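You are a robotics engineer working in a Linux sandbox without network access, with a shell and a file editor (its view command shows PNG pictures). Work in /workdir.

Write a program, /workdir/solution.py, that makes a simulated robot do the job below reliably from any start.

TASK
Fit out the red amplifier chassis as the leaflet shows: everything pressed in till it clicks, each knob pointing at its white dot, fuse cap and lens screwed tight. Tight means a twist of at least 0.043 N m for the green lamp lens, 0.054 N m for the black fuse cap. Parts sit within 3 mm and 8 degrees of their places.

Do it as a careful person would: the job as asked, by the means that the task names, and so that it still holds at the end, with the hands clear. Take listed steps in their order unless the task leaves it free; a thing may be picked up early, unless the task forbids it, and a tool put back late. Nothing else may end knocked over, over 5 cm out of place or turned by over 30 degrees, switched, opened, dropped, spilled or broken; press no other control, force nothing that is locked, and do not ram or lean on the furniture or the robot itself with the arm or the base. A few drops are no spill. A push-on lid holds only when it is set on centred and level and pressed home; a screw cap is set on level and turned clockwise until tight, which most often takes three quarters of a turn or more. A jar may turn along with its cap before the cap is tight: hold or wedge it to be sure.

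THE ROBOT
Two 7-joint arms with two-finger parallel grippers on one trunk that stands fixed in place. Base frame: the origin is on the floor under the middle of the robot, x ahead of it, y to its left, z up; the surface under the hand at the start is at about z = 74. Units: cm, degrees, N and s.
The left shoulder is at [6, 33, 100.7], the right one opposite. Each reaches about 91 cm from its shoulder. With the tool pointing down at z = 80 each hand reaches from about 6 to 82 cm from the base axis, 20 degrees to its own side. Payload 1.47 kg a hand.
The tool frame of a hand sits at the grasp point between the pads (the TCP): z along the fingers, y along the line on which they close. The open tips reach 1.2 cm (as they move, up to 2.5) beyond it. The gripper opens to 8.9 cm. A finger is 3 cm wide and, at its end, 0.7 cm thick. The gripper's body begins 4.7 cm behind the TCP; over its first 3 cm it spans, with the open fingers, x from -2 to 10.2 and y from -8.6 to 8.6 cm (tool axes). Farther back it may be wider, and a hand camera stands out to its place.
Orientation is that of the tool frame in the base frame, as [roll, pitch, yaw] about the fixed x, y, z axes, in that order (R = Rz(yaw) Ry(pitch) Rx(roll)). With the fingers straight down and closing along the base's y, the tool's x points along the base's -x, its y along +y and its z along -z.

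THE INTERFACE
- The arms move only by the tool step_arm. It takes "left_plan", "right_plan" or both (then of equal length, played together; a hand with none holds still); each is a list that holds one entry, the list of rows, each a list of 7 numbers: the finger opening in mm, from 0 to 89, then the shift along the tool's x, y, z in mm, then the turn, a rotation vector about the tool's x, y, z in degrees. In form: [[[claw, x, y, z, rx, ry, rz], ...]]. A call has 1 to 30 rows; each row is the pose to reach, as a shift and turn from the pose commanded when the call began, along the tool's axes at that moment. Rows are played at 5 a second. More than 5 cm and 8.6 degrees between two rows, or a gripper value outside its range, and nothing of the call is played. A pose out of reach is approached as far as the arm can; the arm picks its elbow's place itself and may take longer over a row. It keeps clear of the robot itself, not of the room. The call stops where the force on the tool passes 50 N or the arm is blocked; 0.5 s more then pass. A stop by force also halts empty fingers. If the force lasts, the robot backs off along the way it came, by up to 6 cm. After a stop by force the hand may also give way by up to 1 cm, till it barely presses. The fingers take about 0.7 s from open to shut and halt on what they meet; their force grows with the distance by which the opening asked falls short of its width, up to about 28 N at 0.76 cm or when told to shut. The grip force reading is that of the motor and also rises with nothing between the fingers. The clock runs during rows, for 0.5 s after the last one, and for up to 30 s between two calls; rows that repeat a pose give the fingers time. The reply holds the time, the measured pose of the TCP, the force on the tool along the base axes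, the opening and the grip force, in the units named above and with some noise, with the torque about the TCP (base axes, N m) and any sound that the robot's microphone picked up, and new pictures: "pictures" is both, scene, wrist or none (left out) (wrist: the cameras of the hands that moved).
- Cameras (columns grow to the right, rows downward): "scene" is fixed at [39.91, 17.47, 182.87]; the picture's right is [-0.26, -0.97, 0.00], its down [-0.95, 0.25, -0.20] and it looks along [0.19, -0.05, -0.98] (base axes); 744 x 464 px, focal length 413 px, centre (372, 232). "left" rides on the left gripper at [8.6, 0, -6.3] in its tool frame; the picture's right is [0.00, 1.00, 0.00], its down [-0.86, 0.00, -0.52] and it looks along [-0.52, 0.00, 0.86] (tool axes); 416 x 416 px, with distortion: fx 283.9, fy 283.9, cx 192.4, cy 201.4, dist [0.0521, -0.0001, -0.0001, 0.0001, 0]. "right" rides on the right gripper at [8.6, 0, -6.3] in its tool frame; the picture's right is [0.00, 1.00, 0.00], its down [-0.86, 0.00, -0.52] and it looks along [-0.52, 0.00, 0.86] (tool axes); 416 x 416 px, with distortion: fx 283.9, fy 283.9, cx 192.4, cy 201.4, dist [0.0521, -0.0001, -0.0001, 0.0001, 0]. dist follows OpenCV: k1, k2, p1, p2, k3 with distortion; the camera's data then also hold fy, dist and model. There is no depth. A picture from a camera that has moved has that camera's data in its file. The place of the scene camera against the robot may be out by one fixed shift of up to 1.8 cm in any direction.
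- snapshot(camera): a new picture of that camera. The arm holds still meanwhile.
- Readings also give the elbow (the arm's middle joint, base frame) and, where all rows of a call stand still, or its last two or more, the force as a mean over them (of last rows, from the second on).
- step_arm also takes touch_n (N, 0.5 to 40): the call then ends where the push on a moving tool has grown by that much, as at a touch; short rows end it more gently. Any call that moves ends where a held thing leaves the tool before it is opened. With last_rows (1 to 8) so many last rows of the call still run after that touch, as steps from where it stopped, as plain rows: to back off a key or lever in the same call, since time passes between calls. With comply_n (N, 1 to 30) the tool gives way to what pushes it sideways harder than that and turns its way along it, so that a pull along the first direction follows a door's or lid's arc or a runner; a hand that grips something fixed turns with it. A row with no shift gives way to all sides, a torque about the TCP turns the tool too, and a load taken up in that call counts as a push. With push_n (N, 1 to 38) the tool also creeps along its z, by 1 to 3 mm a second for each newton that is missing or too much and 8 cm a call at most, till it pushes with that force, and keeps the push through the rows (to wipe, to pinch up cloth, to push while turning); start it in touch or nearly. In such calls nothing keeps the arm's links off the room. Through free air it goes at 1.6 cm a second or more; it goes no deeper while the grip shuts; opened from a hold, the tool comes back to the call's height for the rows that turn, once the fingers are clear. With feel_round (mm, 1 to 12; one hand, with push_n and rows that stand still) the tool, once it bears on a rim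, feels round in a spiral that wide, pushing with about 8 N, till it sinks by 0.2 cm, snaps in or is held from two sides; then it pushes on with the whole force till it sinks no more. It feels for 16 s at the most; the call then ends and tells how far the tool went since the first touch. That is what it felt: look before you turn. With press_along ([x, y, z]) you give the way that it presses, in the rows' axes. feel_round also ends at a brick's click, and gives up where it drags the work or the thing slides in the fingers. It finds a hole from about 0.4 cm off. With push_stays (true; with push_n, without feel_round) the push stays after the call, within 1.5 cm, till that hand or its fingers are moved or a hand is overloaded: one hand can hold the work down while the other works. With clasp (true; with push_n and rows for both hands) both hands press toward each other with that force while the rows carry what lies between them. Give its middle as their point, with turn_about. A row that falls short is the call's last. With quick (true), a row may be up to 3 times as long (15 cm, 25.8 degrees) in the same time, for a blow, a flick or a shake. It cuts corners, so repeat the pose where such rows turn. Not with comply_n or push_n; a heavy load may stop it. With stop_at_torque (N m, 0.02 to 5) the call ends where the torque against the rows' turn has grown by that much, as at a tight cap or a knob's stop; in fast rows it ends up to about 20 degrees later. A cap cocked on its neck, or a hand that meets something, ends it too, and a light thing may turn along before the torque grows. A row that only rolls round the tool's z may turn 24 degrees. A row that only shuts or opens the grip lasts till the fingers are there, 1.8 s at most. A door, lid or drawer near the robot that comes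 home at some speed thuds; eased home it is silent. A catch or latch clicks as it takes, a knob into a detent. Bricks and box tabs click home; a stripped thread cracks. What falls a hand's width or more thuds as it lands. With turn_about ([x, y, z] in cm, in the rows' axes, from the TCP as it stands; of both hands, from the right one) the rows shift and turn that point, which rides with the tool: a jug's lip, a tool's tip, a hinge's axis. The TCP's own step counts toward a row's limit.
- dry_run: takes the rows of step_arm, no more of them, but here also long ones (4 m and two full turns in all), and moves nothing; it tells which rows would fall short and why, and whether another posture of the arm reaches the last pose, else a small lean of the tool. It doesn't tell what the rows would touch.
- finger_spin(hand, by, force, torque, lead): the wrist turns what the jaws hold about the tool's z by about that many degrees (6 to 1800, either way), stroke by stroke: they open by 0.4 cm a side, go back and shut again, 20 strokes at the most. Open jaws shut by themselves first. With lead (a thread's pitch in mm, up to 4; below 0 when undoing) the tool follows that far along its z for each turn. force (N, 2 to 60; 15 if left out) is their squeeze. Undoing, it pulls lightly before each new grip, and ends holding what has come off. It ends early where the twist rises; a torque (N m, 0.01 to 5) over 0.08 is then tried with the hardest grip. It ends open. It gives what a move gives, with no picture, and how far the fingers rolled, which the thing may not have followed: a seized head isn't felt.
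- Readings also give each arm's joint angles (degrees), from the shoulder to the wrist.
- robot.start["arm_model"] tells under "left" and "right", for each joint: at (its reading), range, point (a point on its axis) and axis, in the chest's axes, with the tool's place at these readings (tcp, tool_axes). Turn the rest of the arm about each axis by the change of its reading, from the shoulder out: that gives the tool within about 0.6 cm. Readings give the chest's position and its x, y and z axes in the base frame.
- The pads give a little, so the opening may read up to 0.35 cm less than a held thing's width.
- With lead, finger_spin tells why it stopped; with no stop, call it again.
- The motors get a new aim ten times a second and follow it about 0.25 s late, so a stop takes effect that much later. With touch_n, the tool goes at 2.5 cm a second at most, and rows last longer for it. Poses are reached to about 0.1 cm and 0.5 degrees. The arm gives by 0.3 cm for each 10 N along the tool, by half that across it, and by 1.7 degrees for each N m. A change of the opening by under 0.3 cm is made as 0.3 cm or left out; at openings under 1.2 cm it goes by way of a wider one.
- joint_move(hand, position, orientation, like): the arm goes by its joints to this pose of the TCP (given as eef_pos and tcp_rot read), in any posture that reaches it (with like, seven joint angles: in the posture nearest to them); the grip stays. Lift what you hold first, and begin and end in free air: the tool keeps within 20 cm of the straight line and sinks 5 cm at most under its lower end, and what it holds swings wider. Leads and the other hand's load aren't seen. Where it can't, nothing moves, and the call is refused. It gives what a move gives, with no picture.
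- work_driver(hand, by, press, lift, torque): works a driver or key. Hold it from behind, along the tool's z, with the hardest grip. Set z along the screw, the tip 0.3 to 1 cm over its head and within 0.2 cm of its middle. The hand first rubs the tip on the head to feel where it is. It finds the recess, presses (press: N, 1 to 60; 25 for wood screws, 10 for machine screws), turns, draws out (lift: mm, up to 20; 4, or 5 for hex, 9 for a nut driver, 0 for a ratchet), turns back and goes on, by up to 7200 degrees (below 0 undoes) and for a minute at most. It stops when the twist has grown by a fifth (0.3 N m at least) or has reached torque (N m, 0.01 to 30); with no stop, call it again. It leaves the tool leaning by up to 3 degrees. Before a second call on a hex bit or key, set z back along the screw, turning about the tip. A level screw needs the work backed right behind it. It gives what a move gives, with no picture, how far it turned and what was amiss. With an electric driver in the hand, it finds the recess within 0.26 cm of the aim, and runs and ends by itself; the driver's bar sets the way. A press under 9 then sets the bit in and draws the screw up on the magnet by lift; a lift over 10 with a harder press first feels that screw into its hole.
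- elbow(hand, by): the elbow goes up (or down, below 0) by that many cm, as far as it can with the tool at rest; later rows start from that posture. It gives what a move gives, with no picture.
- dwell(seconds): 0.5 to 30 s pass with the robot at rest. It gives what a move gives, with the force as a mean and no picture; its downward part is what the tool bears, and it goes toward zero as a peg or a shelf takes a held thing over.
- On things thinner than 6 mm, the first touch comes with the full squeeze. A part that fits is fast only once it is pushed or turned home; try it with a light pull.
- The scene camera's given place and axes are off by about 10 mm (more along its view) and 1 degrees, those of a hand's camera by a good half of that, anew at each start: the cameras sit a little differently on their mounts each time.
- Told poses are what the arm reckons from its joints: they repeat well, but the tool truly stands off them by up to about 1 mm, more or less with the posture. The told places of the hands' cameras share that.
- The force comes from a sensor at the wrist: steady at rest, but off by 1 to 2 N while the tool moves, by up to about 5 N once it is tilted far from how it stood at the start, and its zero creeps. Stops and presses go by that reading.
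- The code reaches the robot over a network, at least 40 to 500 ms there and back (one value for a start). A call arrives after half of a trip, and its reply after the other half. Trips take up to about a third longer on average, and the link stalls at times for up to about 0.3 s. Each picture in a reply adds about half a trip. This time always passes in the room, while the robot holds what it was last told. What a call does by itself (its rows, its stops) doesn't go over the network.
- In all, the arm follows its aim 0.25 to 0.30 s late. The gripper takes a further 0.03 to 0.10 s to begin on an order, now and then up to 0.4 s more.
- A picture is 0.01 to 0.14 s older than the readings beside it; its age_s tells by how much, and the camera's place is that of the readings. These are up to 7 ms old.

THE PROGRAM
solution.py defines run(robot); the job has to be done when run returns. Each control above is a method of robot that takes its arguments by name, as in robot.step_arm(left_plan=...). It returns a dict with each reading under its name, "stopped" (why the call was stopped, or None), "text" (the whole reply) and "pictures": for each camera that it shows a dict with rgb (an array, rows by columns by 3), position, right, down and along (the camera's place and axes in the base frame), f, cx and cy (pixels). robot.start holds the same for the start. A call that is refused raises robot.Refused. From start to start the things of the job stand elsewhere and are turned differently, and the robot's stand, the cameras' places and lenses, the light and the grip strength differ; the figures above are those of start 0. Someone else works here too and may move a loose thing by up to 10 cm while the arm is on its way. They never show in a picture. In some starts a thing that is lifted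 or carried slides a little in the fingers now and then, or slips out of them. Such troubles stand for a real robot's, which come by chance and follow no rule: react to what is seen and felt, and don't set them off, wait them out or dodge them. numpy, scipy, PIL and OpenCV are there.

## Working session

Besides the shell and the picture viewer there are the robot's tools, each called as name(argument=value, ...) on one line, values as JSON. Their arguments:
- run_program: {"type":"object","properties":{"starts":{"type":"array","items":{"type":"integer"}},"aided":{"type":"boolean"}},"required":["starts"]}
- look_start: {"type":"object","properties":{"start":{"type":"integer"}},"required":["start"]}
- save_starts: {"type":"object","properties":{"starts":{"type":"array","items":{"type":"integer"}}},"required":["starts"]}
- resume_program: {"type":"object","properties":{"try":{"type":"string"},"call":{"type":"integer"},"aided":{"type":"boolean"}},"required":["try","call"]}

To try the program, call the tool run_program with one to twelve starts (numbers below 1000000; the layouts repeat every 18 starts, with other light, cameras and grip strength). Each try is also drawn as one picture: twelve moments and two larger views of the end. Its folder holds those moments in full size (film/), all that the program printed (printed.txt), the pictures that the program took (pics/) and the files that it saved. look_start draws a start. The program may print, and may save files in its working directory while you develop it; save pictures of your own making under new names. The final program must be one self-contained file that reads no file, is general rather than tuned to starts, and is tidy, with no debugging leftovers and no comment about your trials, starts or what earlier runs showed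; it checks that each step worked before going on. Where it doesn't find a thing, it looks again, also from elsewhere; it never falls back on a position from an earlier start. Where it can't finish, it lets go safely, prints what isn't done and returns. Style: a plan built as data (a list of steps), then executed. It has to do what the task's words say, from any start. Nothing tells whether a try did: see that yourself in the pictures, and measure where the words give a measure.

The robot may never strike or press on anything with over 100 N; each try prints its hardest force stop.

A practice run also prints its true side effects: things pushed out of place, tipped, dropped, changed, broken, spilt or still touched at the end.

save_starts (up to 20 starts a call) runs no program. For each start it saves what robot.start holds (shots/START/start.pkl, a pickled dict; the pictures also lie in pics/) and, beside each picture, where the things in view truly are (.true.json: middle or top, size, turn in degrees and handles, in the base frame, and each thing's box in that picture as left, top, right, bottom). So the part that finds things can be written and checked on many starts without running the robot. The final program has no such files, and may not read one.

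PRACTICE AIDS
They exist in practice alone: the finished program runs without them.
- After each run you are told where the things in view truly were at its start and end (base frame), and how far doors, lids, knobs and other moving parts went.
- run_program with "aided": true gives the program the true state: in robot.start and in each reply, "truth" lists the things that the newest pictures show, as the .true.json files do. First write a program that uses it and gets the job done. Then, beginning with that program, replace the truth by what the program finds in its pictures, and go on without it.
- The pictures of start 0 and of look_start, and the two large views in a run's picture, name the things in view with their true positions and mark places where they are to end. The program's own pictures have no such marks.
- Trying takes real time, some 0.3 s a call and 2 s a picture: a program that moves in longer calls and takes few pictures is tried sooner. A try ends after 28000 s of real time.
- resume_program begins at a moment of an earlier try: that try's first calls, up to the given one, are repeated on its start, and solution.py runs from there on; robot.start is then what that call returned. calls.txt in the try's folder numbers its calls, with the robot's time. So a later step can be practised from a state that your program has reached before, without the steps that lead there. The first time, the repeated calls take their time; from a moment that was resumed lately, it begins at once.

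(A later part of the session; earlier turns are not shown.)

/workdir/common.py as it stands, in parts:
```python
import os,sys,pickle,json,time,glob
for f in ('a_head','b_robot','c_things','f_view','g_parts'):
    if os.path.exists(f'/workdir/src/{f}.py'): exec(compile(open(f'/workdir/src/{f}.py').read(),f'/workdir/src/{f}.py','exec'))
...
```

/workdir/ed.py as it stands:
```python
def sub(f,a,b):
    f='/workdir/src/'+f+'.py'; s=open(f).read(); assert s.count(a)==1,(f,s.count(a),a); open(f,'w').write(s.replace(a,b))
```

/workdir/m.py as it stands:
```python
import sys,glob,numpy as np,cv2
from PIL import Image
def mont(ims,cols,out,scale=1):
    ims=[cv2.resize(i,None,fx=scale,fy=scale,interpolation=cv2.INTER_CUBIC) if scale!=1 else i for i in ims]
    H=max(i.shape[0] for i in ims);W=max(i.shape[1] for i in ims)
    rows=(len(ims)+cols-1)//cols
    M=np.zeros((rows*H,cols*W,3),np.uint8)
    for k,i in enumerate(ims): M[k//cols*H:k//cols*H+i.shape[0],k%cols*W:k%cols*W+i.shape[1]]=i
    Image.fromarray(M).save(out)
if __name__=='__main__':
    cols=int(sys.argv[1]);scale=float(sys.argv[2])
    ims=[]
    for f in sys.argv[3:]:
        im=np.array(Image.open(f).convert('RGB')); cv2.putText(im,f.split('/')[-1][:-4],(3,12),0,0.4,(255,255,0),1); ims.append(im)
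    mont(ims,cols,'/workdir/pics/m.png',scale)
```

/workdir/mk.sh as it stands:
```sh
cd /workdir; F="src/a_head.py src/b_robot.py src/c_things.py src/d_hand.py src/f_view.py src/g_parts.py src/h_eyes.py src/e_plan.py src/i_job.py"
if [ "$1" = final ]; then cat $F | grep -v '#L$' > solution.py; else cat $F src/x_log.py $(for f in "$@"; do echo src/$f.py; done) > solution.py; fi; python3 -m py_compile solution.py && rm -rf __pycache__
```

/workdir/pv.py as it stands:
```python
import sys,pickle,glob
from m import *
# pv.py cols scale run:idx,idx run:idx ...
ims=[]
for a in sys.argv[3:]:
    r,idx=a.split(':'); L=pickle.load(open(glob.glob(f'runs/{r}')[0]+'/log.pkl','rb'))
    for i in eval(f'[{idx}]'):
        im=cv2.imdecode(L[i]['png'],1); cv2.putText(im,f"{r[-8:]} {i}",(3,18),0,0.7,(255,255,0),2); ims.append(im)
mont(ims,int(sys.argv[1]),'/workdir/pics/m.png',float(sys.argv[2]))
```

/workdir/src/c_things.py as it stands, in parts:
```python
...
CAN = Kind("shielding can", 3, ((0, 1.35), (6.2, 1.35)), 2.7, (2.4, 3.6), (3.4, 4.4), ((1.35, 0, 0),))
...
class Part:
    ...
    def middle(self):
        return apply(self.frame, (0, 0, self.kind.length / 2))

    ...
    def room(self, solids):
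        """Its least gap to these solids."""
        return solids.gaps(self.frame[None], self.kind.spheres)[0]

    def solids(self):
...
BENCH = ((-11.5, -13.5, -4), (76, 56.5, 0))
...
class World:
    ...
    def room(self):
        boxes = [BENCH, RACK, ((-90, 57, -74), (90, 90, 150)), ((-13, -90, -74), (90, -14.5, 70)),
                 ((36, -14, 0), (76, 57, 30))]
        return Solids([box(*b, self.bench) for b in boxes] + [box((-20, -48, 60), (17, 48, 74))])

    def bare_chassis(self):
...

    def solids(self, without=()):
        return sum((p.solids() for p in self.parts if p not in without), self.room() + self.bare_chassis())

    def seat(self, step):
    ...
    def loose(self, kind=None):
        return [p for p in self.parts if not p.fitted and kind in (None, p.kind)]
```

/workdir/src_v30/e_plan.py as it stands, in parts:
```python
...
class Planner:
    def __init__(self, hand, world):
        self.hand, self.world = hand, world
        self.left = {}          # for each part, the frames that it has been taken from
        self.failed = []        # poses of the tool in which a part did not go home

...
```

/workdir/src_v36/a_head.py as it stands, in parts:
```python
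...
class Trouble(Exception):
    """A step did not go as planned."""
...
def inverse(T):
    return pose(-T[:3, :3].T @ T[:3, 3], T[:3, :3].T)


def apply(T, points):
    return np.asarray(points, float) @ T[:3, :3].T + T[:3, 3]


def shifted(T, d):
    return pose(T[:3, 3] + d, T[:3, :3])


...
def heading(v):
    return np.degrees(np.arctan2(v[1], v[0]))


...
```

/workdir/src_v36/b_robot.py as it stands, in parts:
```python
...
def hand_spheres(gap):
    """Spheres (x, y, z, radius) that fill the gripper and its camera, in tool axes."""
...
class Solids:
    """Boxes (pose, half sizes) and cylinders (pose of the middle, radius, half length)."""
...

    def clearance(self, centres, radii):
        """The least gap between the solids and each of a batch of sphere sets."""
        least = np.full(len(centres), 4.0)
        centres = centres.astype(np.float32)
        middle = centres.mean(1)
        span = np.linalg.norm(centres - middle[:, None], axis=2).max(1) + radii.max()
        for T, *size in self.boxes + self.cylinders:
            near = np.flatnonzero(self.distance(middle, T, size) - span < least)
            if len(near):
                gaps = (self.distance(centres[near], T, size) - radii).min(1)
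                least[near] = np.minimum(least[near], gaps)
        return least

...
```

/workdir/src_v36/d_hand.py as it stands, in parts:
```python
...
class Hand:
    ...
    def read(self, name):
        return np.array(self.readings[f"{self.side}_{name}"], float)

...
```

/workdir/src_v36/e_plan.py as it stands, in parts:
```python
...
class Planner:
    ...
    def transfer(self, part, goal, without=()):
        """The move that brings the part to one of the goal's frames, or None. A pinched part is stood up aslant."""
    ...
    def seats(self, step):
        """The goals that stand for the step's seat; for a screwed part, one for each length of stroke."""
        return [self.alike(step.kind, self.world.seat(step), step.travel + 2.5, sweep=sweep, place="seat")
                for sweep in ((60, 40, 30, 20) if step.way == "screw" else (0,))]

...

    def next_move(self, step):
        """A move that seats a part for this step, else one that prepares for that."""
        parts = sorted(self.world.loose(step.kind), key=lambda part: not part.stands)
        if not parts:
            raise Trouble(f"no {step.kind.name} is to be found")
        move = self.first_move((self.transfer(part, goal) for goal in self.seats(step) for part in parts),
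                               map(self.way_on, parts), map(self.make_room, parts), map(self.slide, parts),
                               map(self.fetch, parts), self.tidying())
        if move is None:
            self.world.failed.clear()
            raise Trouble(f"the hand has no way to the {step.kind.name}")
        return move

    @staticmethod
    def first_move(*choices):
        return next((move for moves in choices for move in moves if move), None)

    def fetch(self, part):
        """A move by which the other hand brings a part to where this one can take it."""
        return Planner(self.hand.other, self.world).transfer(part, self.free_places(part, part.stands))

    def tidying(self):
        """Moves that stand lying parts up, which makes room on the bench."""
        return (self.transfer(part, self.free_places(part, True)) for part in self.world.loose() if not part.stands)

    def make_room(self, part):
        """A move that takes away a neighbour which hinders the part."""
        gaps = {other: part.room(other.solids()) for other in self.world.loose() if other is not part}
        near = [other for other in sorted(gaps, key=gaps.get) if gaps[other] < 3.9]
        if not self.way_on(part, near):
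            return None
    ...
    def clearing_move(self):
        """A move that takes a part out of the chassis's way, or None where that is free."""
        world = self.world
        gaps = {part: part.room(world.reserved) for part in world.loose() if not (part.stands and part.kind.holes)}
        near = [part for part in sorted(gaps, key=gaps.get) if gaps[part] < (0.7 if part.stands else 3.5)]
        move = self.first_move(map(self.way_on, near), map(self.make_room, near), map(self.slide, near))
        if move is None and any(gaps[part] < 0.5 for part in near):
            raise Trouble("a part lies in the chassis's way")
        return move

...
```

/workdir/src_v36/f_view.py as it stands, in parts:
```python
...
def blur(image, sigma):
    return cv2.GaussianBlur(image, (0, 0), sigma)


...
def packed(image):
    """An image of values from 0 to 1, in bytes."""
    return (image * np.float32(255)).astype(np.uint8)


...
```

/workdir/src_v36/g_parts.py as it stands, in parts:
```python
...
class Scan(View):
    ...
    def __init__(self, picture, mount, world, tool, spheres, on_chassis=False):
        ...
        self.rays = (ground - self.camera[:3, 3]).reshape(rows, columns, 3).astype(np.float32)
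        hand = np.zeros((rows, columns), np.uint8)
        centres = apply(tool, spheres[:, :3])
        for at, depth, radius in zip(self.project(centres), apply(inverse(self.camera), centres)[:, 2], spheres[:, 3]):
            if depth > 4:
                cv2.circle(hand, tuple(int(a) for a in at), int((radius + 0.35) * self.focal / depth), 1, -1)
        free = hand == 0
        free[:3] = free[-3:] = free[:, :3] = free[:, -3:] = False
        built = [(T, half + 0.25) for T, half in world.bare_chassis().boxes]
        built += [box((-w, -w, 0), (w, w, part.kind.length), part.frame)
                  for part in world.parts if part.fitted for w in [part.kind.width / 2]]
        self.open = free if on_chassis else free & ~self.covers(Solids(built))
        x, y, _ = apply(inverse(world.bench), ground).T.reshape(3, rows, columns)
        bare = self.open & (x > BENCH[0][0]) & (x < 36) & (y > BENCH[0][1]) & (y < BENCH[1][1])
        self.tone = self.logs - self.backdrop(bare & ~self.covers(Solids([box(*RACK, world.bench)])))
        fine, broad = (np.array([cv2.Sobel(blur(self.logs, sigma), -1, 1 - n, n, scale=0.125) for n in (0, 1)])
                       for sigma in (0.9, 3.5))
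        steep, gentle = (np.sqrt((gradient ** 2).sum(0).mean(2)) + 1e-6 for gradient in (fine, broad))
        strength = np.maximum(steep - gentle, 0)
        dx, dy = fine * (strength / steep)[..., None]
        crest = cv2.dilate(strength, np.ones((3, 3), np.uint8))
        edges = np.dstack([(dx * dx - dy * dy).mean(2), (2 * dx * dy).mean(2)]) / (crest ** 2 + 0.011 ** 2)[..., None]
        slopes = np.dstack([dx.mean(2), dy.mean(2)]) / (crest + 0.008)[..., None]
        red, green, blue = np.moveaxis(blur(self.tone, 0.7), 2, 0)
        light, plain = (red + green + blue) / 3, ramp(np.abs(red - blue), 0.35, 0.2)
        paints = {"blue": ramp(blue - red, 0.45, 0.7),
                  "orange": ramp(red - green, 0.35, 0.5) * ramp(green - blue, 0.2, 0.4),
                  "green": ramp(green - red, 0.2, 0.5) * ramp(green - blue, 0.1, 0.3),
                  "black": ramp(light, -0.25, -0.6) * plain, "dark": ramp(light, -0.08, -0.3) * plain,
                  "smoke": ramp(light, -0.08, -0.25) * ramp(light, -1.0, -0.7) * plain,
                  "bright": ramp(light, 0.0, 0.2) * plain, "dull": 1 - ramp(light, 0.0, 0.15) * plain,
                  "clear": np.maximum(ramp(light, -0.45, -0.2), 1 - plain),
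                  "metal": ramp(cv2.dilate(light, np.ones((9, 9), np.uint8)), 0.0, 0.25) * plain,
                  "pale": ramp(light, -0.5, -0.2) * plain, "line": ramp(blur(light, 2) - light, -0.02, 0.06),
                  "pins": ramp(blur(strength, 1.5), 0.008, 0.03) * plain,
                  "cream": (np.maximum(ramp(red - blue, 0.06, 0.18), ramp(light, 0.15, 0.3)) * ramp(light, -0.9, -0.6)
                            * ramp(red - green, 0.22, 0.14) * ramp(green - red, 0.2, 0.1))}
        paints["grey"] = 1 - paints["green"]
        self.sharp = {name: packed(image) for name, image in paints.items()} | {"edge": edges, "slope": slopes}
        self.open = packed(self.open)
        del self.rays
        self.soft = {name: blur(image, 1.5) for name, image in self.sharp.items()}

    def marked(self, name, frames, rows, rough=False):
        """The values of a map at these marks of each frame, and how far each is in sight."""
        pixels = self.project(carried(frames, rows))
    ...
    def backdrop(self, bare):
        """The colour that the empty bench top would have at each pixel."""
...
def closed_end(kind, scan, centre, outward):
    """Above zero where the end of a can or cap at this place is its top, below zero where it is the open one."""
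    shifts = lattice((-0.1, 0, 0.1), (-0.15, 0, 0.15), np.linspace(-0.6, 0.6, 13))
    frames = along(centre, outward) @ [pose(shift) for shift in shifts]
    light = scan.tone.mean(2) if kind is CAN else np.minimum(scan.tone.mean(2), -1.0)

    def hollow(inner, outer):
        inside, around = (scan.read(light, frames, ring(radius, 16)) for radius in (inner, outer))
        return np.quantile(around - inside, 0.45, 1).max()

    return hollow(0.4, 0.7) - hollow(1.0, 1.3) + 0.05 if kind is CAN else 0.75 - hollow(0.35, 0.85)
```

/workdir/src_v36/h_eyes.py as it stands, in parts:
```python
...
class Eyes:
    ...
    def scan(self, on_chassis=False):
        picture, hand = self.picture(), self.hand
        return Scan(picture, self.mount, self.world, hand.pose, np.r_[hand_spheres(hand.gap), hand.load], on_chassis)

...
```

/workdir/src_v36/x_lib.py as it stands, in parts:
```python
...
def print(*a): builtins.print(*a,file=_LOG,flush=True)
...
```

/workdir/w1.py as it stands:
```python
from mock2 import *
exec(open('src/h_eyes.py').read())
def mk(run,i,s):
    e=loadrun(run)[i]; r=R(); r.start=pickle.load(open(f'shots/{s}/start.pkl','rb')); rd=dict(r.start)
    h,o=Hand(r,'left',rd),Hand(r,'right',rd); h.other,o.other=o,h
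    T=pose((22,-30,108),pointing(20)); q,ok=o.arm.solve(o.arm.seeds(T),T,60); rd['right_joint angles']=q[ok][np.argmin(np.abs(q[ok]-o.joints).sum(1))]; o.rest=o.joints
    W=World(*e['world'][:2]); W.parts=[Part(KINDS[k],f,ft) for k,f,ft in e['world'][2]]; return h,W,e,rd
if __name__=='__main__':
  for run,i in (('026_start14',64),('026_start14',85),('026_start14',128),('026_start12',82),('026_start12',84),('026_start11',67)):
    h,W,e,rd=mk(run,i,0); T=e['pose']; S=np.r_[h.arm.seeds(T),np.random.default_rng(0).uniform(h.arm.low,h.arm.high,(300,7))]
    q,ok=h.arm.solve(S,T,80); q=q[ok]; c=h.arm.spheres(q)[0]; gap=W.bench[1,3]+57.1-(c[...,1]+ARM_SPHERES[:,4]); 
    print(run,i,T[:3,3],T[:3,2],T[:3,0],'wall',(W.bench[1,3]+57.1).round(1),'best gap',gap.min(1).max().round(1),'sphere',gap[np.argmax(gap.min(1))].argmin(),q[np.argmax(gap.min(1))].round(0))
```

```bash
cd /workdir && sed -n 188,196p runs/038_start120/log.txt | cut -c1-170; python3 pv.py 5 0.72 038_start120:88,89,90,91,92
```

```text
  push [ 0.09  0.01 -0.11] t 1229.1 [76.26, 16.96, 83.83] F [1.1, 1.8, 14.2] T [-0.03, -0.26, -0.13] gap 2.68 25.0 
  inspect #89 0.58 [0.04 0.  ]
  RESULT shielding can 2 #89 err [-0.13 -0.06 -0.  ] tilt 0 yaw -85 real 1642s
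  chassis (array([-0.01,  0.03]), np.float64(0.01)) err [-0.25 -0.  ] 0.0
    strayed [ -62.  -33.   70.  155.  169.  -11. -107.] [-59.4 -31.8  74.4 157.3 149.6 -10.5 -81.2]
    no way [-59.4 -31.8  74.4 157.3 149.6 -10.5 -81.2] [ -62.  -33.   70.  155.  169.  -11. -107.] False
  confirm 0.41 [0.92 1.48] 35.3 #92 err [0.85 1.45 0.1 ]
TROUBLE the shielding can is not where it was
  then t 1273.2 [38.04, 42.35, 87.02] F [0.6, 0.2, -0.9] T [0.01, -0.02, 0.01] gap 3.69 0.1 
```

View /workdir/pics/m.png

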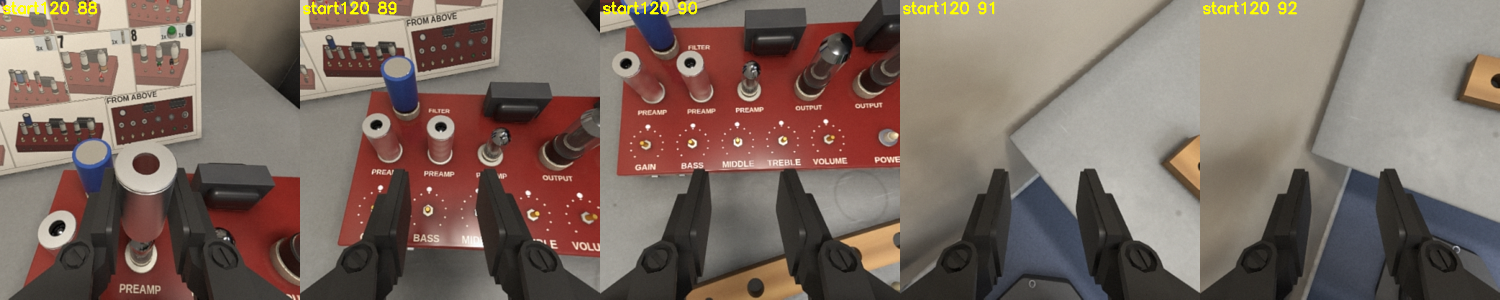

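```bash
cd /workdir && sed -n '/^== shielding can \[47.79/,/RESULT/p' runs/038_start120/log.txt | cut -c1-170 | grep -v push; python3 pv.py 5 0.72 038_start120:79,80,81,82,85; cat > w20.py <<'P'
from w1 import *
h,W,e,rd=mk('038_start120',81,12); T=e['pose']; S=hand_spheres(e['gap'])
print(T.round(2),e['gap'],'bench',W.bench[:3,3])
for dz in (0,1,2,3,4,5):
  C=apply(shifted(T,-dz*Z),S[:,:3])
  for n,so in [(p.kind.name+str(p.middle.round(1))+str(round(heading(p.frame[:3,2]))),p.solids()) for p in W.parts]:
    g=np.array([so.clearance(C[None,k:k+1],S[k:k+1,3])[0] for k in range(len(S))])
    if g.min()<2.5: print(dz,'  ',n,g.min().round(2),g.argmin(),S[g.argmin()],C[g.argmin()])
P
python3 w20.py; awk '$2>1060 && $2<1125' runs/038_start120/calls.txt | tr '\n' ';'
```

```text
== shielding can [47.79 45.63 75.4 ] l 52 -> seat [79.57 22.53 80.  ] 
    heard  thud, thud
  grip short t 1086.9 [47.17, 44.86, 77.22] F [0.5, -0.1, -0.4] T [0.06, -0.03, 0.02] gap 2.73 25.8 
    refused [ 60.4  26.8 -48.6 117.6 135.5 -17.4  59.9] [ 34.  30. -21. 111.  81. -14.  17.] 1
  held #82 err [-0.04 -0.01  0.01] tilt 1
  touch [ 0.04 -0.05  0.17] t 1120.2 [77.77, 22.76, 84.23] F [1.1, 0.3, 0.6] T [-0.05, 0.02, -0.05] gap 2.73 25.6 the force on the tool changed by as much as was as
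    heard  snap
  inspect #83 0.59 [0.02 0.  ]
  RESULT shielding can 1 #83 err [-0.13 -0.07 -0.  ] tilt 0 yaw -84 real 1549s
[[-0.47 -0.8   0.37 47.26]
 [-0.63  0.59  0.5  44.85]
 [-0.62  0.   -0.79 82.2 ]
 [ 0.    0.    0.    1.  ]] 4.21 bench [52.35 -8.04 74.05]
2    shielding can[47.8 45.6 75.4]-126 1.76 35 [1.2  2.46 2.02 0.35] [45.46 46.55 77.87]
2    shielding can[42.2 45.8 75.4]138 2.0 35 [1.2  2.46 2.02 0.35] [45.46 46.55 77.87]
3    shielding can[47.8 45.6 75.4]-126 1.14 35 [1.2  2.46 2.02 0.35] [45.46 46.55 76.87]
3    shielding can[42.2 45.8 75.4]138 1.37 36 [1.15 2.5  1.42 0.4 ] [45.23 46.31 77.38]
4    shielding can[47.8 45.6 75.4]-126 0.77 35 [1.2  2.46 2.02 0.35] [45.46 46.55 75.87]
4    shielding can[42.2 45.8 75.4]138 0.74 37 [1.05 2.6  0.67 0.5 ] [44.92 46.06 77.03]
5    shielding can[47.8 45.6 75.4]-126 0.72 30 [0.4  2.46 2.02 0.35] [45.84 47.06 75.37]
5    shielding can[42.2 45.8 75.4]138 0.12 38 [ 1.03  2.62 -0.13  0.52] [44.62 45.69 76.67]
567 1061.5 s dwell;568 1061.9 s snapshot;569 1064.7 s step_arm;570 1067.2 s joint_move;571 1070.2 s joint_move;572 1072.3 s joint_move;573 1074.6 s joint_move;574 1075.9 s joint_move;575 1077.7 s dwell;576 1078.2 s snapshot;577 1079.8 s step_arm;578 1082.2 s step_arm;579 1084.6 s step_arm;580 1086.9 s step_arm;581 1088.7 s step_arm;582 1090.3 s step_arm;583 1092.5 s joint_move;584 1094.8 s joint_move;585 1096.7 s joint_move;586 1099.3 s joint_move;587 1100.6 s step_arm;588 1102.0 s dwell;589 1103.8 s dwell;590 1104.2 s snapshot;591 1106.9 s step_arm;592 1114.2 s step_arm;593 1118.1 s step_arm;594 1120.2 s step_arm;595 1121.6 s step_arm;596 1123.0 s step_arm;597 1124.4 s step_arm;
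```

View /workdir/pics/m.png

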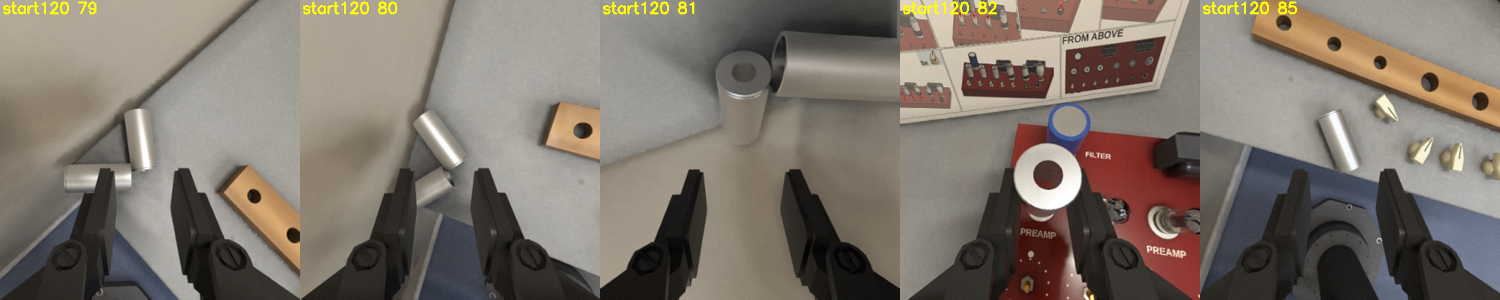

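```bash
cd /workdir && OMP_NUM_THREADS=1 python3 mock2.py > /tmp/before.txt; python3 - <<'P'
from ed import sub
sub('b_robot','''    def clearance(self, centres, radii):''','''    def grown(self, by):
        return Solids([(T, half + by) for T, half in self.boxes], [(T, r + by, h + by) for T, r, h in self.cylinders])

    def clearance(self, centres, radii):''')
sub('c_things','''        self.failed = [] ''','''        self.wary = False               # whether the hand is to keep wide of parts that may roll
        self.failed = [] ''')
sub('c_things','''    def solids(self, without=()):
        return sum((p.solids() for p in self.parts if p not in without), self.room() + self.bare_chassis())
''','''    def precarious(self, part):
        """Whether a touch might make the part roll off the bench."""
        return not part.stands and (apply(inverse(self.bench), part.middle) - BENCH[0])[:2].min() < 4

    def solids(self, without=()):
        berths = {p: 0.7 if self.precarious(p) else 0.25 * (not p.stands) for p in self.parts if p not in without}
        parts = (part.solids().grown(self.wary * berth) for part, berth in berths.items())
        return sum(parts, self.room() + self.bare_chassis())
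''')
s=open('src/e_plan.py').read()
a=s.index('    def next_move(self'); b=s.index('    def fetch(self')
s=s[:a]+'''    def next_move(self, step):
        """A move that seats a part for this step, else one that prepares for that."""
        world = self.world
        parts = sorted(world.loose(step.kind), key=lambda part: (not part.stands, not world.precarious(part)))
        if not parts:
            raise Trouble(f"no {step.kind.name} is to be found")

        def plain():
            return self.first_move((self.transfer(part, goal) for goal in self.seats(step) for part in parts),
                                   map(self.way_on, parts), map(self.make_room, parts))

        move = self.warily(plain) or self.first_move(map(self.slide, parts), map(self.fetch, parts), self.tidying())
        if move is None:
            world.failed.clear()
            raise Trouble(f"the hand has no way to the {step.kind.name}")
        return move

    def warily(self, plan):
        """The move that plan gives with the hand kept wide of parts that may roll, else with it close by them."""
        for wary in (True, False):
            self.world.wary = wary
            if move := plan():
                return move
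        return None

    @staticmethod
    def first_move(*choices):
        return next((move for moves in choices for move in moves if move), None)

'''+s[b:]
open('src/e_plan.py','w').write(s)
sub('e_plan','''        move = self.first_move(map(self.way_on, near), map(self.make_room, near), map(self.slide, near))
''','''        move = self.warily(lambda: self.first_move(map(self.way_on, near), map(self.make_room, near)))
        move = move or self.first_move(map(self.slide, near))
''')
sub('g_parts','''        built = [(T, half + 0.25) for T, half in world.bare_chassis().boxes]
''','''        built = world.bare_chassis().grown(0.25).boxes
''')
sub('g_parts','''        self.tone = self.logs - self.backdrop(''','''        tone = self.logs - self.backdrop(''')
sub('g_parts','np.moveaxis(blur(self.tone, 0.7), 2, 0)','np.moveaxis(blur(tone, 0.7), 2, 0)')
sub('g_parts','''        self.open = packed(self.open)
        del self.rays
        self.soft = {name: blur(image, 1.5) for name, image in self.sharp.items()}
''','''        self.soft = {name: blur(image, 1.5) for name, image in self.sharp.items()}
        self.open, self.light = packed(self.open), tone.mean(2)
        del self.rays, self.logs, self.red, self.wood, self.specks
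''')
sub('g_parts','light = scan.tone.mean(2) if kind is CAN else np.minimum(scan.tone.mean(2), -1.0)','light = scan.light if kind is CAN else np.minimum(scan.light, -1.0)')
P
grep -n "scan\.\(red\|wood\|specks\|logs\|tone\)" src/[a-i]_*.py; python3 w22.py | tail -2;  OMP_NUM_THREADS=1 python3 mock2.py > /tmp/after.txt; for f in before after; do grep -o '\[[a-zE0-9][^]]*>[a-z]*\]' /tmp/$f.txt | wc -l; grep -c 'FAIL\|LOOP' /tmp/$f.txt; done; sed 's/knob[0-9]* //g; s/fuse.*cap[0-9/]*//' /tmp/after.txt
```

```text
knob peak 355 now 345 21.4
tumbled peak 373 now 331 27.8
75
0
76
0
L0:  capa40 rec45 out12 out58 pre[90w>bel]45 pre[45wt-25>bel]45 pre[Et8>bel]45 can52 can[90t-8>bel]45 can[90>bel]45  (23s)
L1:  capa[120>bel]58t8 rec45 out0 out0 pre38t-8 pre[90w>bel]38t-8 pre[Et-8>bel]45t-8 can30 can45t-8 can[90w>bel]45t8  (19s)
L2: [out72wt-8>be] [pre90w>be] [pre45>ra] PULL3(-2.3/0,14,[-4.4  5.8],86) PULL2(13.7/90,0,[-3.1  3. ],92) PULL1(-2.3/0,0,[-0.5  2.3],87) PULL1(-2.3/0,0,[-0.9 -2.4],91)  capa[can90>bes][pre38>ras][out45>ras][120>bel]58t8 rec0 out0 out0 pre12 pre8 pre45 can12 can8 can[120t-8>bes]8  (77s)
L3:  capa50 rec8 out8 out[90>bel]45 pre64 pre45 pre[E>bel]45 can45 can45 can[64wt-16>bel]45  (16s)
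L4:  capa72t-8 rec[72wt25>bel]45 out18 out12 pre45 pre[64wt16>bel]45 pre[can90>bes][can0>bes][135wt-25>bel]45 can8 can45 can45  (32s)
L5:  capa18 rec[90t8>bel]45 out8 out64 pre64 pre52t8 pre[105>bel]45 can0 can[120>bel]52 can[120t-8>bel]52  (22s)
L6:  capa[90w>bel]45 rec30 out22 out15 pre8 pre64 pre[90>bel]45 can52 can45t8 can[105t-8>bes]12  (16s)
L7: [cap0>be] [capa45>ra] PULL1(-2.3/90,0,[-5.6  1.2],80)  capa0 rec8 out58t8 out72 pre38 pre[E>bel]30 pre[E>bel]45 can30 can[90w>bel]30t-16 can[105t-16>bes]8  (27s)
L8:  capa45t-16 rec30 out18 out12 pre64 pre[90>bel]45 pre[90wt16>bel]45 can8 can72 can52  (18s)
L9:  capa26 rec[105>bel]52 out40 out26 pre64t8 pre[90wt16>bel]45 pre[90>bel]45 can12 can45t-8 can[Et-25>bel]45  (19s)
L10:  capa52t25 rec40 out26 out[105t8>bel]58t8 pre45 pre64t8 pre[105>bel]45 can45 can64t-8 can[105>bes]18  (15s)
L11:  capa40 rec18 out12 out8 pre8 pre8 pre38 can45 can45t-16 can[90w>bel]45  (14s)
L12:  capa64 rec72 out15 out12 pre15 pre45t-8 pre[90>bel]45 can52 can64t-8 can[90wt-8>bel]45  (17s)
L13:  capa45 rec45 out8 out[105>bel]45 pre52 pre52 pre[E>bel]45 can52t-8 can72 can[Et-25>bel]45  (21s)
L14:  capa[90t-16>bel]45 rec12 out8 out0 pre64 pre64 pre[105t-16>bel]45 can72t-33 can[90>bel]45 can[90w>bel]45  (25s)
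L15:  capa[72t16>bel]45 rec12 out8 out8 pre72 pre[45wt-25>bel]45 pre[45wt16>bel]45 can8 can[105>bel]45 can[90w>bel]45  (27s)
L16: [rec52>ra] [can72>be] [out58t16>ra] PULL1(-2.3/90,7,[-6.7  0.6],87)  capa64t-8 rec8 out0 out8 pre12 pre30 pre[E>bel]45 can12 can[90>bes]8 can52t16  (23s)
L17:  capa22 rec45 out15 out12 pre8 pre45 pre[105t8>bel]45 can45 can[105t-8>bel]45 can[105t-16>bes]8  (17s)
L102: [preE>sl] [pre90>be] PULL3(-2.3/0,14,[-4.4  5.8],86) PULL2(13.7/90,0,[-3.1  3. ],92) PULL1(-2.3/90,0,[-1.9  0.2],90)  capa[can90>bes][pre38>ras][120>bel]72t-8 rec8 out0 out45 pre8 pre8 pre45 can12 can8 can[120t-8>bes]8  (70s)
```

```bash
cd /workdir && cp -r src src_v38 && sh mk.sh && wc -l solution.py && cat mk.sh && wc -l src/*
```

```text
2325 solution.py
cd /workdir; F="src/a_head.py src/b_robot.py src/c_things.py src/d_hand.py src/f_view.py src/g_parts.py src/h_eyes.py src/e_plan.py src/i_job.py"
if [ "$1" = final ]; then cat $F | grep -v '#L$' > solution.py; else cat $F src/x_log.py $(for f in "$@"; do echo src/$f.py; done) > solution.py; fi; python3 -m py_compile solution.py && rm -rf __pycache__
    93 src/a_head.py
   206 src/b_robot.py
   188 src/c_things.py
   272 src/d_hand.py
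    26 src/e1.py
    20 src/e10.py
    19 src/e11.py
    49 src/e12.py
    48 src/e13.py
    16 src/e14.py
    16 src/e2.py
    22 src/e3.py
    16 src/e4.py
    17 src/e5.py
    73 src/e6.py
    12 src/e7.py
    20 src/e8.py
    29 src/e9.py
   423 src/e_plan.py
   197 src/f_view.py
   333 src/g_parts.py
   193 src/h_eyes.py
   387 src/i_job.py
     8 src/r.py
    41 src/x_exp.py
   131 src/x_hand.py
    47 src/x_kin.py
    69 src/x_lib.py
    33 src/x_log.py
  3004 total
```

run_program(starts=[138,107,110,115,124,117], aided=true)

```text
start 138: the program ran to its end; ended at 2890 s after 1516 calls; force stops 0; side effects: none; picture: runs/039_start138/film.png
truly, at the start (base frame, cm): red amplifier chassis middle [74.6, 5.3, 79.5], turned -105.0 degrees; white cartridge fuse middle [52.5, -8.0, 75.6], turned -90.0 degrees; small preamp valve middle [63.3, 33.4, 75.0], turned 146.0 degrees; silver shielding can middle [42.3, 45.8, 75.3], turned -42.0 degrees; small preamp valve middle [52.5, 28.3, 77.7], turned -90.0 degrees; silver shielding can middle [43.2, 24.7, 75.3], turned -141.0 degrees; small preamp valve middle [68.5, 31.7, 75.0], turned -72.0 degrees; silver shielding can middle [47.9, 45.7, 75.3], turned 54.0 degrees; black-based output valve middle [52.5, 17.0, 78.8], turned -90.0 degrees; black-based output valve middle [52.5, 10.4, 78.8], turned -90.0 degrees; tan-based rectifier valve middle [41.5, 31.2, 75.8], turned -86.0 degrees; blue filter capacitor middle [49.2, -14.8, 75.7], turned -160.0 degrees; cream pointer knob middle [48.0, 20.8, 75.0], turned 147.0 degrees; cream pointer knob middle [45.1, 15.5, 75.0], turned -107.0 degrees; cream pointer knob middle [45.5, 11.4, 75.0], turned -82.0 degrees; cream pointer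 knob middle [46.0, 5.8, 75.0], turned -64.0 degrees
truly, at the end (base frame, cm): red amplifier chassis middle [74.6, 5.3, 79.5], turned -105.0 degrees; silver shielding can middle [76.5, 10.6, 83.1], turned 116.0 degrees; silver shielding can middle [79.7, 22.6, 83.1], turned 172.0 degrees; silver shielding can middle [78.1, 16.6, 83.1], turned -163.0 degrees; black-based output valve middle [74.5, 3.3, 84.3], turned -97.0 degrees; black-based output valve middle [72.6, -4.0, 84.3], turned -93.0 degrees; tan-based rectifier valve middle [70.5, -11.7, 85.2], turned 160.0 degrees; blue filter capacitor middle [85.4, 19.5, 83.6], turned 121.0 degrees; cream pointer knob middle [73.4, 24.8, 81.1], turned -105.0 degrees; cream pointer knob middle [67.6, 3.2, 81.1], turned -105.0 degrees; cream pointer knob middle [69.1, 8.6, 81.1], turned -105.0 degrees; cream pointer knob middle [71.9, 19.4, 81.1], turned -105.0 degrees; cream pointer knob middle [70.5, 14.0, 81.1], turned -105.0 degrees; green lamp lens middle [65.6, -3.6, 81.0], turned 74.0 degrees; black fuse cap middle [63.9, -9.9, 82.2], turned -93.0 degrees

start 107: the program ran to its end; ended at 3005 s after 1580 calls; force stops 0; side effects: none; picture: runs/039_start107/film.png
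truly, at the start (base frame, cm): red amplifier chassis middle [76.1, 11.4, 79.5], turned -96.0 degrees; white cartridge fuse middle [57.5, -8.0, 75.6], turned -90.0 degrees; small preamp valve middle [48.4, 32.0, 75.0], turned -169.0 degrees; silver shielding can middle [59.5, 39.6, 75.3], turned 3.0 degrees; small preamp valve middle [57.5, 28.3, 77.7], turned -90.0 degrees; silver shielding can middle [70.9, 45.2, 75.4], turned 40.0 degrees; small preamp valve middle [65.3, 44.7, 75.0], turned -53.0 degrees; silver shielding can middle [50.8, 40.7, 75.3], turned 116.0 degrees; black-based output valve middle [57.5, 17.0, 78.8], turned -90.0 degrees; black-based output valve middle [57.5, 10.4, 78.8], turned -90.0 degrees; tan-based rectifier valve middle [57.4, -19.3, 75.8], turned -129.0 degrees; blue filter capacitor middle [57.5, -2.8, 78.1], turned -90.0 degrees; cream pointer knob middle [50.6, 23.4, 75.0], turned 171.0 degrees; cream pointer knob middle [50.9, 17.5, 75.0], turned 101.0 degrees; cream pointer knob middle [50.3, 11.1, 75.0], turned -9.0 degrees; cream pointer knob middle [51.4, 6.2, 75.0], turned -51.0 degrees
truly, at the end (base frame, cm): red amplifier chassis middle [76.1, 11.4, 79.5], turned -96.0 degrees; silver shielding can middle [77.9, 23.1, 83.1], turned 165.0 degrees; silver shielding can middle [77.2, 16.9, 83.1], turned 137.0 degrees; small preamp valve middle [77.2, 16.9, 82.8], turned 155.0 degrees; silver shielding can middle [78.5, 29.2, 83.1], turned 174.0 degrees; black-based output valve middle [76.3, 9.4, 84.3], turned -92.0 degrees; black-based output valve middle [75.5, 1.9, 84.3], turned -91.0 degrees; tan-based rectifier valve middle [74.7, -6.1, 85.2], turned 135.0 degrees; blue filter capacitor middle [84.6, 27.1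, 83.6], turned -60.0 degrees; cream pointer knob middle [70.1, 13.8, 81.1], turned -96.0 degrees; cream pointer knob middle [69.5, 8.2, 81.1], turned -96.0 degrees; cream pointer knob middle [70.8, 19.3, 81.1], turned -96.0 degrees; cream pointer knob middle [72.0, 30.5, 81.1], turned -96.0 degrees; cream pointer knob middle [71.4, 24.9, 81.1], turned -97.0 degrees; green lamp lens middle [68.5, 1.2, 81.0], turned -61.0 degrees; black fuse cap middle [67.8, -5.3, 82.2], turned 117.0 degrees

start 110: the program ran to its end; ended at 1972 s after 1033 calls; force stops 0; side effects: va filter on the floor; va knob1 on the floor; picture: runs/039_start110/film.png
truly, at the start (base frame, cm): red amplifier chassis middle [84.6, 14.7, 79.5], turned 100.0 degrees; white cartridge fuse middle [62.5, -8.0, 75.6], turned -90.0 degrees; small preamp valve middle [66.2, 35.1, 75.0], turned -19.0 degrees; silver shielding can middle [55.4, 42.9, 75.3], turned -63.0 degrees; small preamp valve middle [55.8, 12.8, 75.0], turned -55.0 degrees; silver shielding can middle [53.9, 33.3, 75.3], turned -143.0 degrees; small preamp valve middle [63.8, 39.8, 75.0], turned -116.0 degrees; silver shielding can middle [55.8, 26.7, 77.1], turned -90.0 degrees; black-based output valve middle [62.5, 17.0, 78.8], turned -90.0 degrees; black-based output valve middle [67.0, 12.1, 75.6], turned -96.0 degrees; tan-based rectifier valve middle [62.5, 3.8, 79.7], turned -90.0 degrees; blue filter capacitor middle [71.9, -14.6, 75.7], turned 156.0 degrees; cream pointer knob middle [54.2, 20.4, 75.0], turned 2.0 degrees; cream pointer knob middle [54.1, 15.9, 75.0], turned -92.0 degrees; cream pointer knob middle [51.9, 10.4, 75.0], turned 173.0 degrees; cream pointer knob middle [55.9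, 5.0, 75.0], turned -64.0 degrees
truly, at the end (base frame, cm): red amplifier chassis middle [75.8, 21.4, 79.5], turned 90.0 degrees; silver shielding can middle [55.4, 42.9, 75.3], turned -63.0 degrees; black-based output valve middle [62.5, 17.0, 78.8], turned -90.0 degrees; black-based output valve middle [54.7, -11.8, 75.6], turned -157.0 degrees; tan-based rectifier valve middle [62.5, 3.8, 79.7], turned -90.0 degrees; cream pointer knob middle [51.5, 10.4, 75.0], turned -162.0 degrees; cream pointer knob middle [55.9, 5.2, 75.0], turned -68.0 degrees; cream pointer knob middle [53.9, -4.6, 75.0], turned 179.0 degrees; green lamp lens middle [61.4, -16.3, 74.8], turned 52.0 degrees; black fuse cap middle [56.6, -17.4, 75.2], turned -123.0 degrees; amplifier leaflet middle [114.6, 14.2, 87.3], turned -88.0 degrees
Stopped: no filter capacitor is to be found. Not done: filter capacitor, rectifier valve, output valve 1, output valve 2, preamp valve 1, preamp valve 2, preamp valve 3, shielding can 1, shielding can 2, shielding can 3, fuse, lamp lens, fuse cap, knob 1, knob 2, knob 3, knob 4, knob 5.

start 115: the program ran to its end; ended at 2593 s after 1695 calls; force stops 1, the hardest at 50 N; side effects: none; picture: runs/039_start115/film.png
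truly, at the start (base frame, cm): red amplifier chassis middle [80.1, 15.8, 79.5], turned 84.0 degrees; white cartridge fuse middle [57.5, -3.0, 75.6], turned -90.0 degrees; small preamp valve middle [55.2, 42.1, 75.0], turned 128.0 degrees; silver shielding can middle [54.4, 47.9, 75.3], turned 95.0 degrees; small preamp valve middle [49.7, 48.7, 75.0], turned -142.0 degrees; silver shielding can middle [59.0, 49.2, 75.3], turned 141.0 degrees; small preamp valve middle [60.9, 38.2, 75.0], turned -88.0 degrees; silver shielding can middle [48.9, 32.9, 75.3], turned 53.0 degrees; black-based output valve middle [52.6, -1.1, 75.5], turned -176.0 degrees; black-based output valve middle [49.1, 40.6, 75.6], turned 160.0 degrees; tan-based rectifier valve middle [57.5, 8.8, 79.7], turned -90.0 degrees; blue filter capacitor middle [60.5, -8.4, 75.7], turned -38.0 degrees; cream pointer knob middle [51.1, 26.6, 75.0], turned -83.0 degrees; cream pointer knob middle [49.7, 20.6, 75.0], turned -106.0 degrees; cream pointer knob middle [49.9, 15.4, 75.0], turned -86.0 degrees; cream pointer knob middle [51.5, 11.4, 75.0], turned -71.0 degrees
truly, at the end (base frame, cm): red amplifier chassis middle [74.9, 16.0, 79.5], turned 79.0 degrees; small preamp valve middle [73.4, 10.6, 82.9], turned -178.0 degrees; silver shielding can middle [72.2, 4.5, 83.1], turned 135.0 degrees; small preamp valve middle [71.1, -1.6, 82.9], turned 92.0 degrees; silver shielding can middle [73.3, 10.6, 83.1], turned 156.0 degrees; small preamp valve middle [72.2, 4.5, 82.9], turned 110.0 degrees; silver shielding can middle [71.0, -1.5, 83.1], turned 154.0 degrees; black-based output valve middle [74.8, 18.1, 84.3], turned -179.0 degrees; black-based output valve middle [76.2, 25.5, 84.3],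 turned -170.0 degrees; tan-based rectifier valve middle [77.6, 33.3, 85.2], turned -66.0 degrees; blue filter capacitor middle [65.2, 1.1, 83.7], turned 167.0 degrees; cream pointer knob middle [81.6, 18.7, 81.1], turned 79.0 degrees; cream pointer knob middle [78.5, 2.2, 81.1], turned 80.0 degrees; cream pointer knob middle [79.6, 7.7, 81.1], turned 79.0 degrees; cream pointer knob middle [77.5, -3.3, 81.1], turned 79.0 degrees; cream pointer knob middle [80.6, 13.2, 81.1], turned 80.0 degrees

start 124: the program ran to its end; ended at 3184 s after 1929 calls; force stops 0; side effects: none; picture: runs/039_start124/film.png
truly, at the start (base frame, cm): red amplifier chassis middle [82.6, 21.8, 79.5], turned 92.0 degrees; white cartridge fuse middle [57.5, 2.0, 75.6], turned -90.0 degrees; small preamp valve middle [53.9, 44.9, 75.0], turned 79.0 degrees; silver shielding can middle [47.5, 46.1, 75.3], turned -125.0 degrees; small preamp valve middle [54.1, 40.3, 76.8], turned -59.0 degrees; silver shielding can middle [66.9, 43.7, 75.3], turned -73.0 degrees; small preamp valve middle [48.1, 35.8, 75.0], turned 144.0 degrees; silver shielding can middle [54.0, 53.4, 75.3], turned 173.0 degrees; black-based output valve middle [61.7, 13.1, 75.5], turned 165.0 degrees; black-based output valve middle [57.5, 20.4, 78.8], turned -90.0 degrees; tan-based rectifier valve middle [65.6, -1.7, 75.8], turned 175.0 degrees; blue filter capacitor middle [52.8, -3.8, 75.7], turned 165.0 degrees; cream pointer knob middle [51.0, 30.6, 75.0], turned -69.0 degrees; cream pointer knob middle [48.9, 26.1, 75.0], turned -112.0 degrees; cream pointer knob middle [49.2, 21.5, 75.0], turned -82.0 degrees; cream pointer knob middle [53.0, 16.1, 75.0], turned 156.0 degrees
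truly, at the end (base frame, cm): red amplifier chassis middle [76.2, 22.3, 79.5], turned 82.0 degrees; small preamp valve middle [74.9, 16.8, 82.9], turned -172.0 degrees; silver shielding can middle [74.1, 10.7, 83.1], turned 146.0 degrees; small preamp valve middle [73.2, 4.6, 82.8], turned -105.0 degrees; silver shielding can middle [73.2, 4.6, 83.1], turned -177.0 degrees; small preamp valve middle [74.1, 10.7, 82.9], turned 133.0 degrees; silver shielding can middle [74.9, 16.9, 83.1], turned 153.0 degrees; black-based output valve middle [76.0, 24.4, 84.3], turned 139.0 degrees; black-based output valve middle [77.0, 31.8, 84.3], turned -77.0 degrees; tan-based rectifier valve middle [78.1, 39.8, 85.2], turned 173.0 degrees; blue filter capacitor middle [67.2, 6.9, 83.7], turned 141.0 degrees; cream pointer knob middle [81.3, 14.3, 81.1], turned 82.0 degrees; cream pointer knob middle [82.8, 25.4, 81.1], turned 82.0 degrees; cream pointer knob middle [82.1, 19.8, 81.1], turned 82.0 degrees; cream pointer knob middle [79.8, 3.2, 81.1], turned 82.0 degrees; cream pointer knob middle [80.5, 8.7, 81.1], turned 82.0 degrees

start 117: the program ran to its end; ended at 3460 s after 1949 calls; force stops 0; side effects: none; picture: runs/039_start117/film.png
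truly, at the start (base frame, cm): red amplifier chassis middle [83.6, 15.5, 79.5], turned -78.0 degrees; white cartridge fuse middle [62.5, -8.0, 75.6], turned -90.0 degrees; small preamp valve middle [57.8, 43.8, 75.0], turned 5.0 degrees; silver shielding can middle [50.5, 39.0, 75.3], turned 167.0 degrees; small preamp valve middle [58.6, 37.0, 75.0], turned 106.0 degrees; silver shielding can middle [53.3, 26.8, 77.1], turned -86.0 degrees; small preamp valve middle [64.9, 42.9, 75.0], turned -10.0 degrees; silver shielding can middle [52.6, 46.7, 75.3], turned 175.0 degrees; black-based output valve middle [62.5, 17.0, 78.8], turned -90.0 degrees; black-based output valve middle [62.5, 10.4, 78.8], turned -90.0 degrees; tan-based rectifier valve middle [65.7, -14.9, 75.8], turned 95.0 degrees; blue filter capacitor middle [62.5, -2.8, 78.1], turned -90.0 degrees; cream pointer knob middle [57.1, 21.8, 75.0], turned 81.0 degrees; cream pointer knob middle [53.7, 15.3, 75.0], turned 123.0 degrees; cream pointer knob middle [54.9, 11.1, 75.0], turned -96.0 degrees; cream pointer knob middle [54.9, 6.1, 75.0], turned -56.0 degrees
truly, at the end (base frame, cm): red amplifier chassis middle [83.6, 15.5, 79.5], turned -78.0 degrees; silver shielding can middle [81.6, 27.1, 83.1], turned -169.0 degrees; small preamp valve middle [82.9, 21.0, 82.9], turned -99.0 degrees; silver shielding can middle [80.3, 33.2, 83.1], turned -78.0 degrees; silver shielding can middle [82.9, 21.0, 83.1], turned 140.0 degrees; black-based output valve middle [86.1, 6.3, 84.3], turned -93.0 degrees; black-based output valve middle [84.6, 13.6, 84.3], turned -82.0 degrees; tan-based rectifier valve middle [87.9, -1.5, 85.2], turned 141.0 degrees; blue filter capacitor middle [86.8, 33.0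, 83.6], turned -57.0 degrees; cream pointer knob middle [77.3, 15.8, 81.1], turned -78.0 degrees; cream pointer knob middle [78.5, 10.4, 81.1], turned -77.0 degrees; cream pointer knob middle [76.1, 21.3, 81.1], turned -78.0 degrees; cream pointer knob middle [74.9, 26.8, 81.1], turned -78.0 degrees; cream pointer knob middle [73.7, 32.2, 81.1], turned -78.0 degrees; green lamp lens middle [79.7, 3.4, 81.0], turned -44.0 degrees; black fuse cap middle [81.1, -3.0, 82.2], turned -50.0 degrees
```

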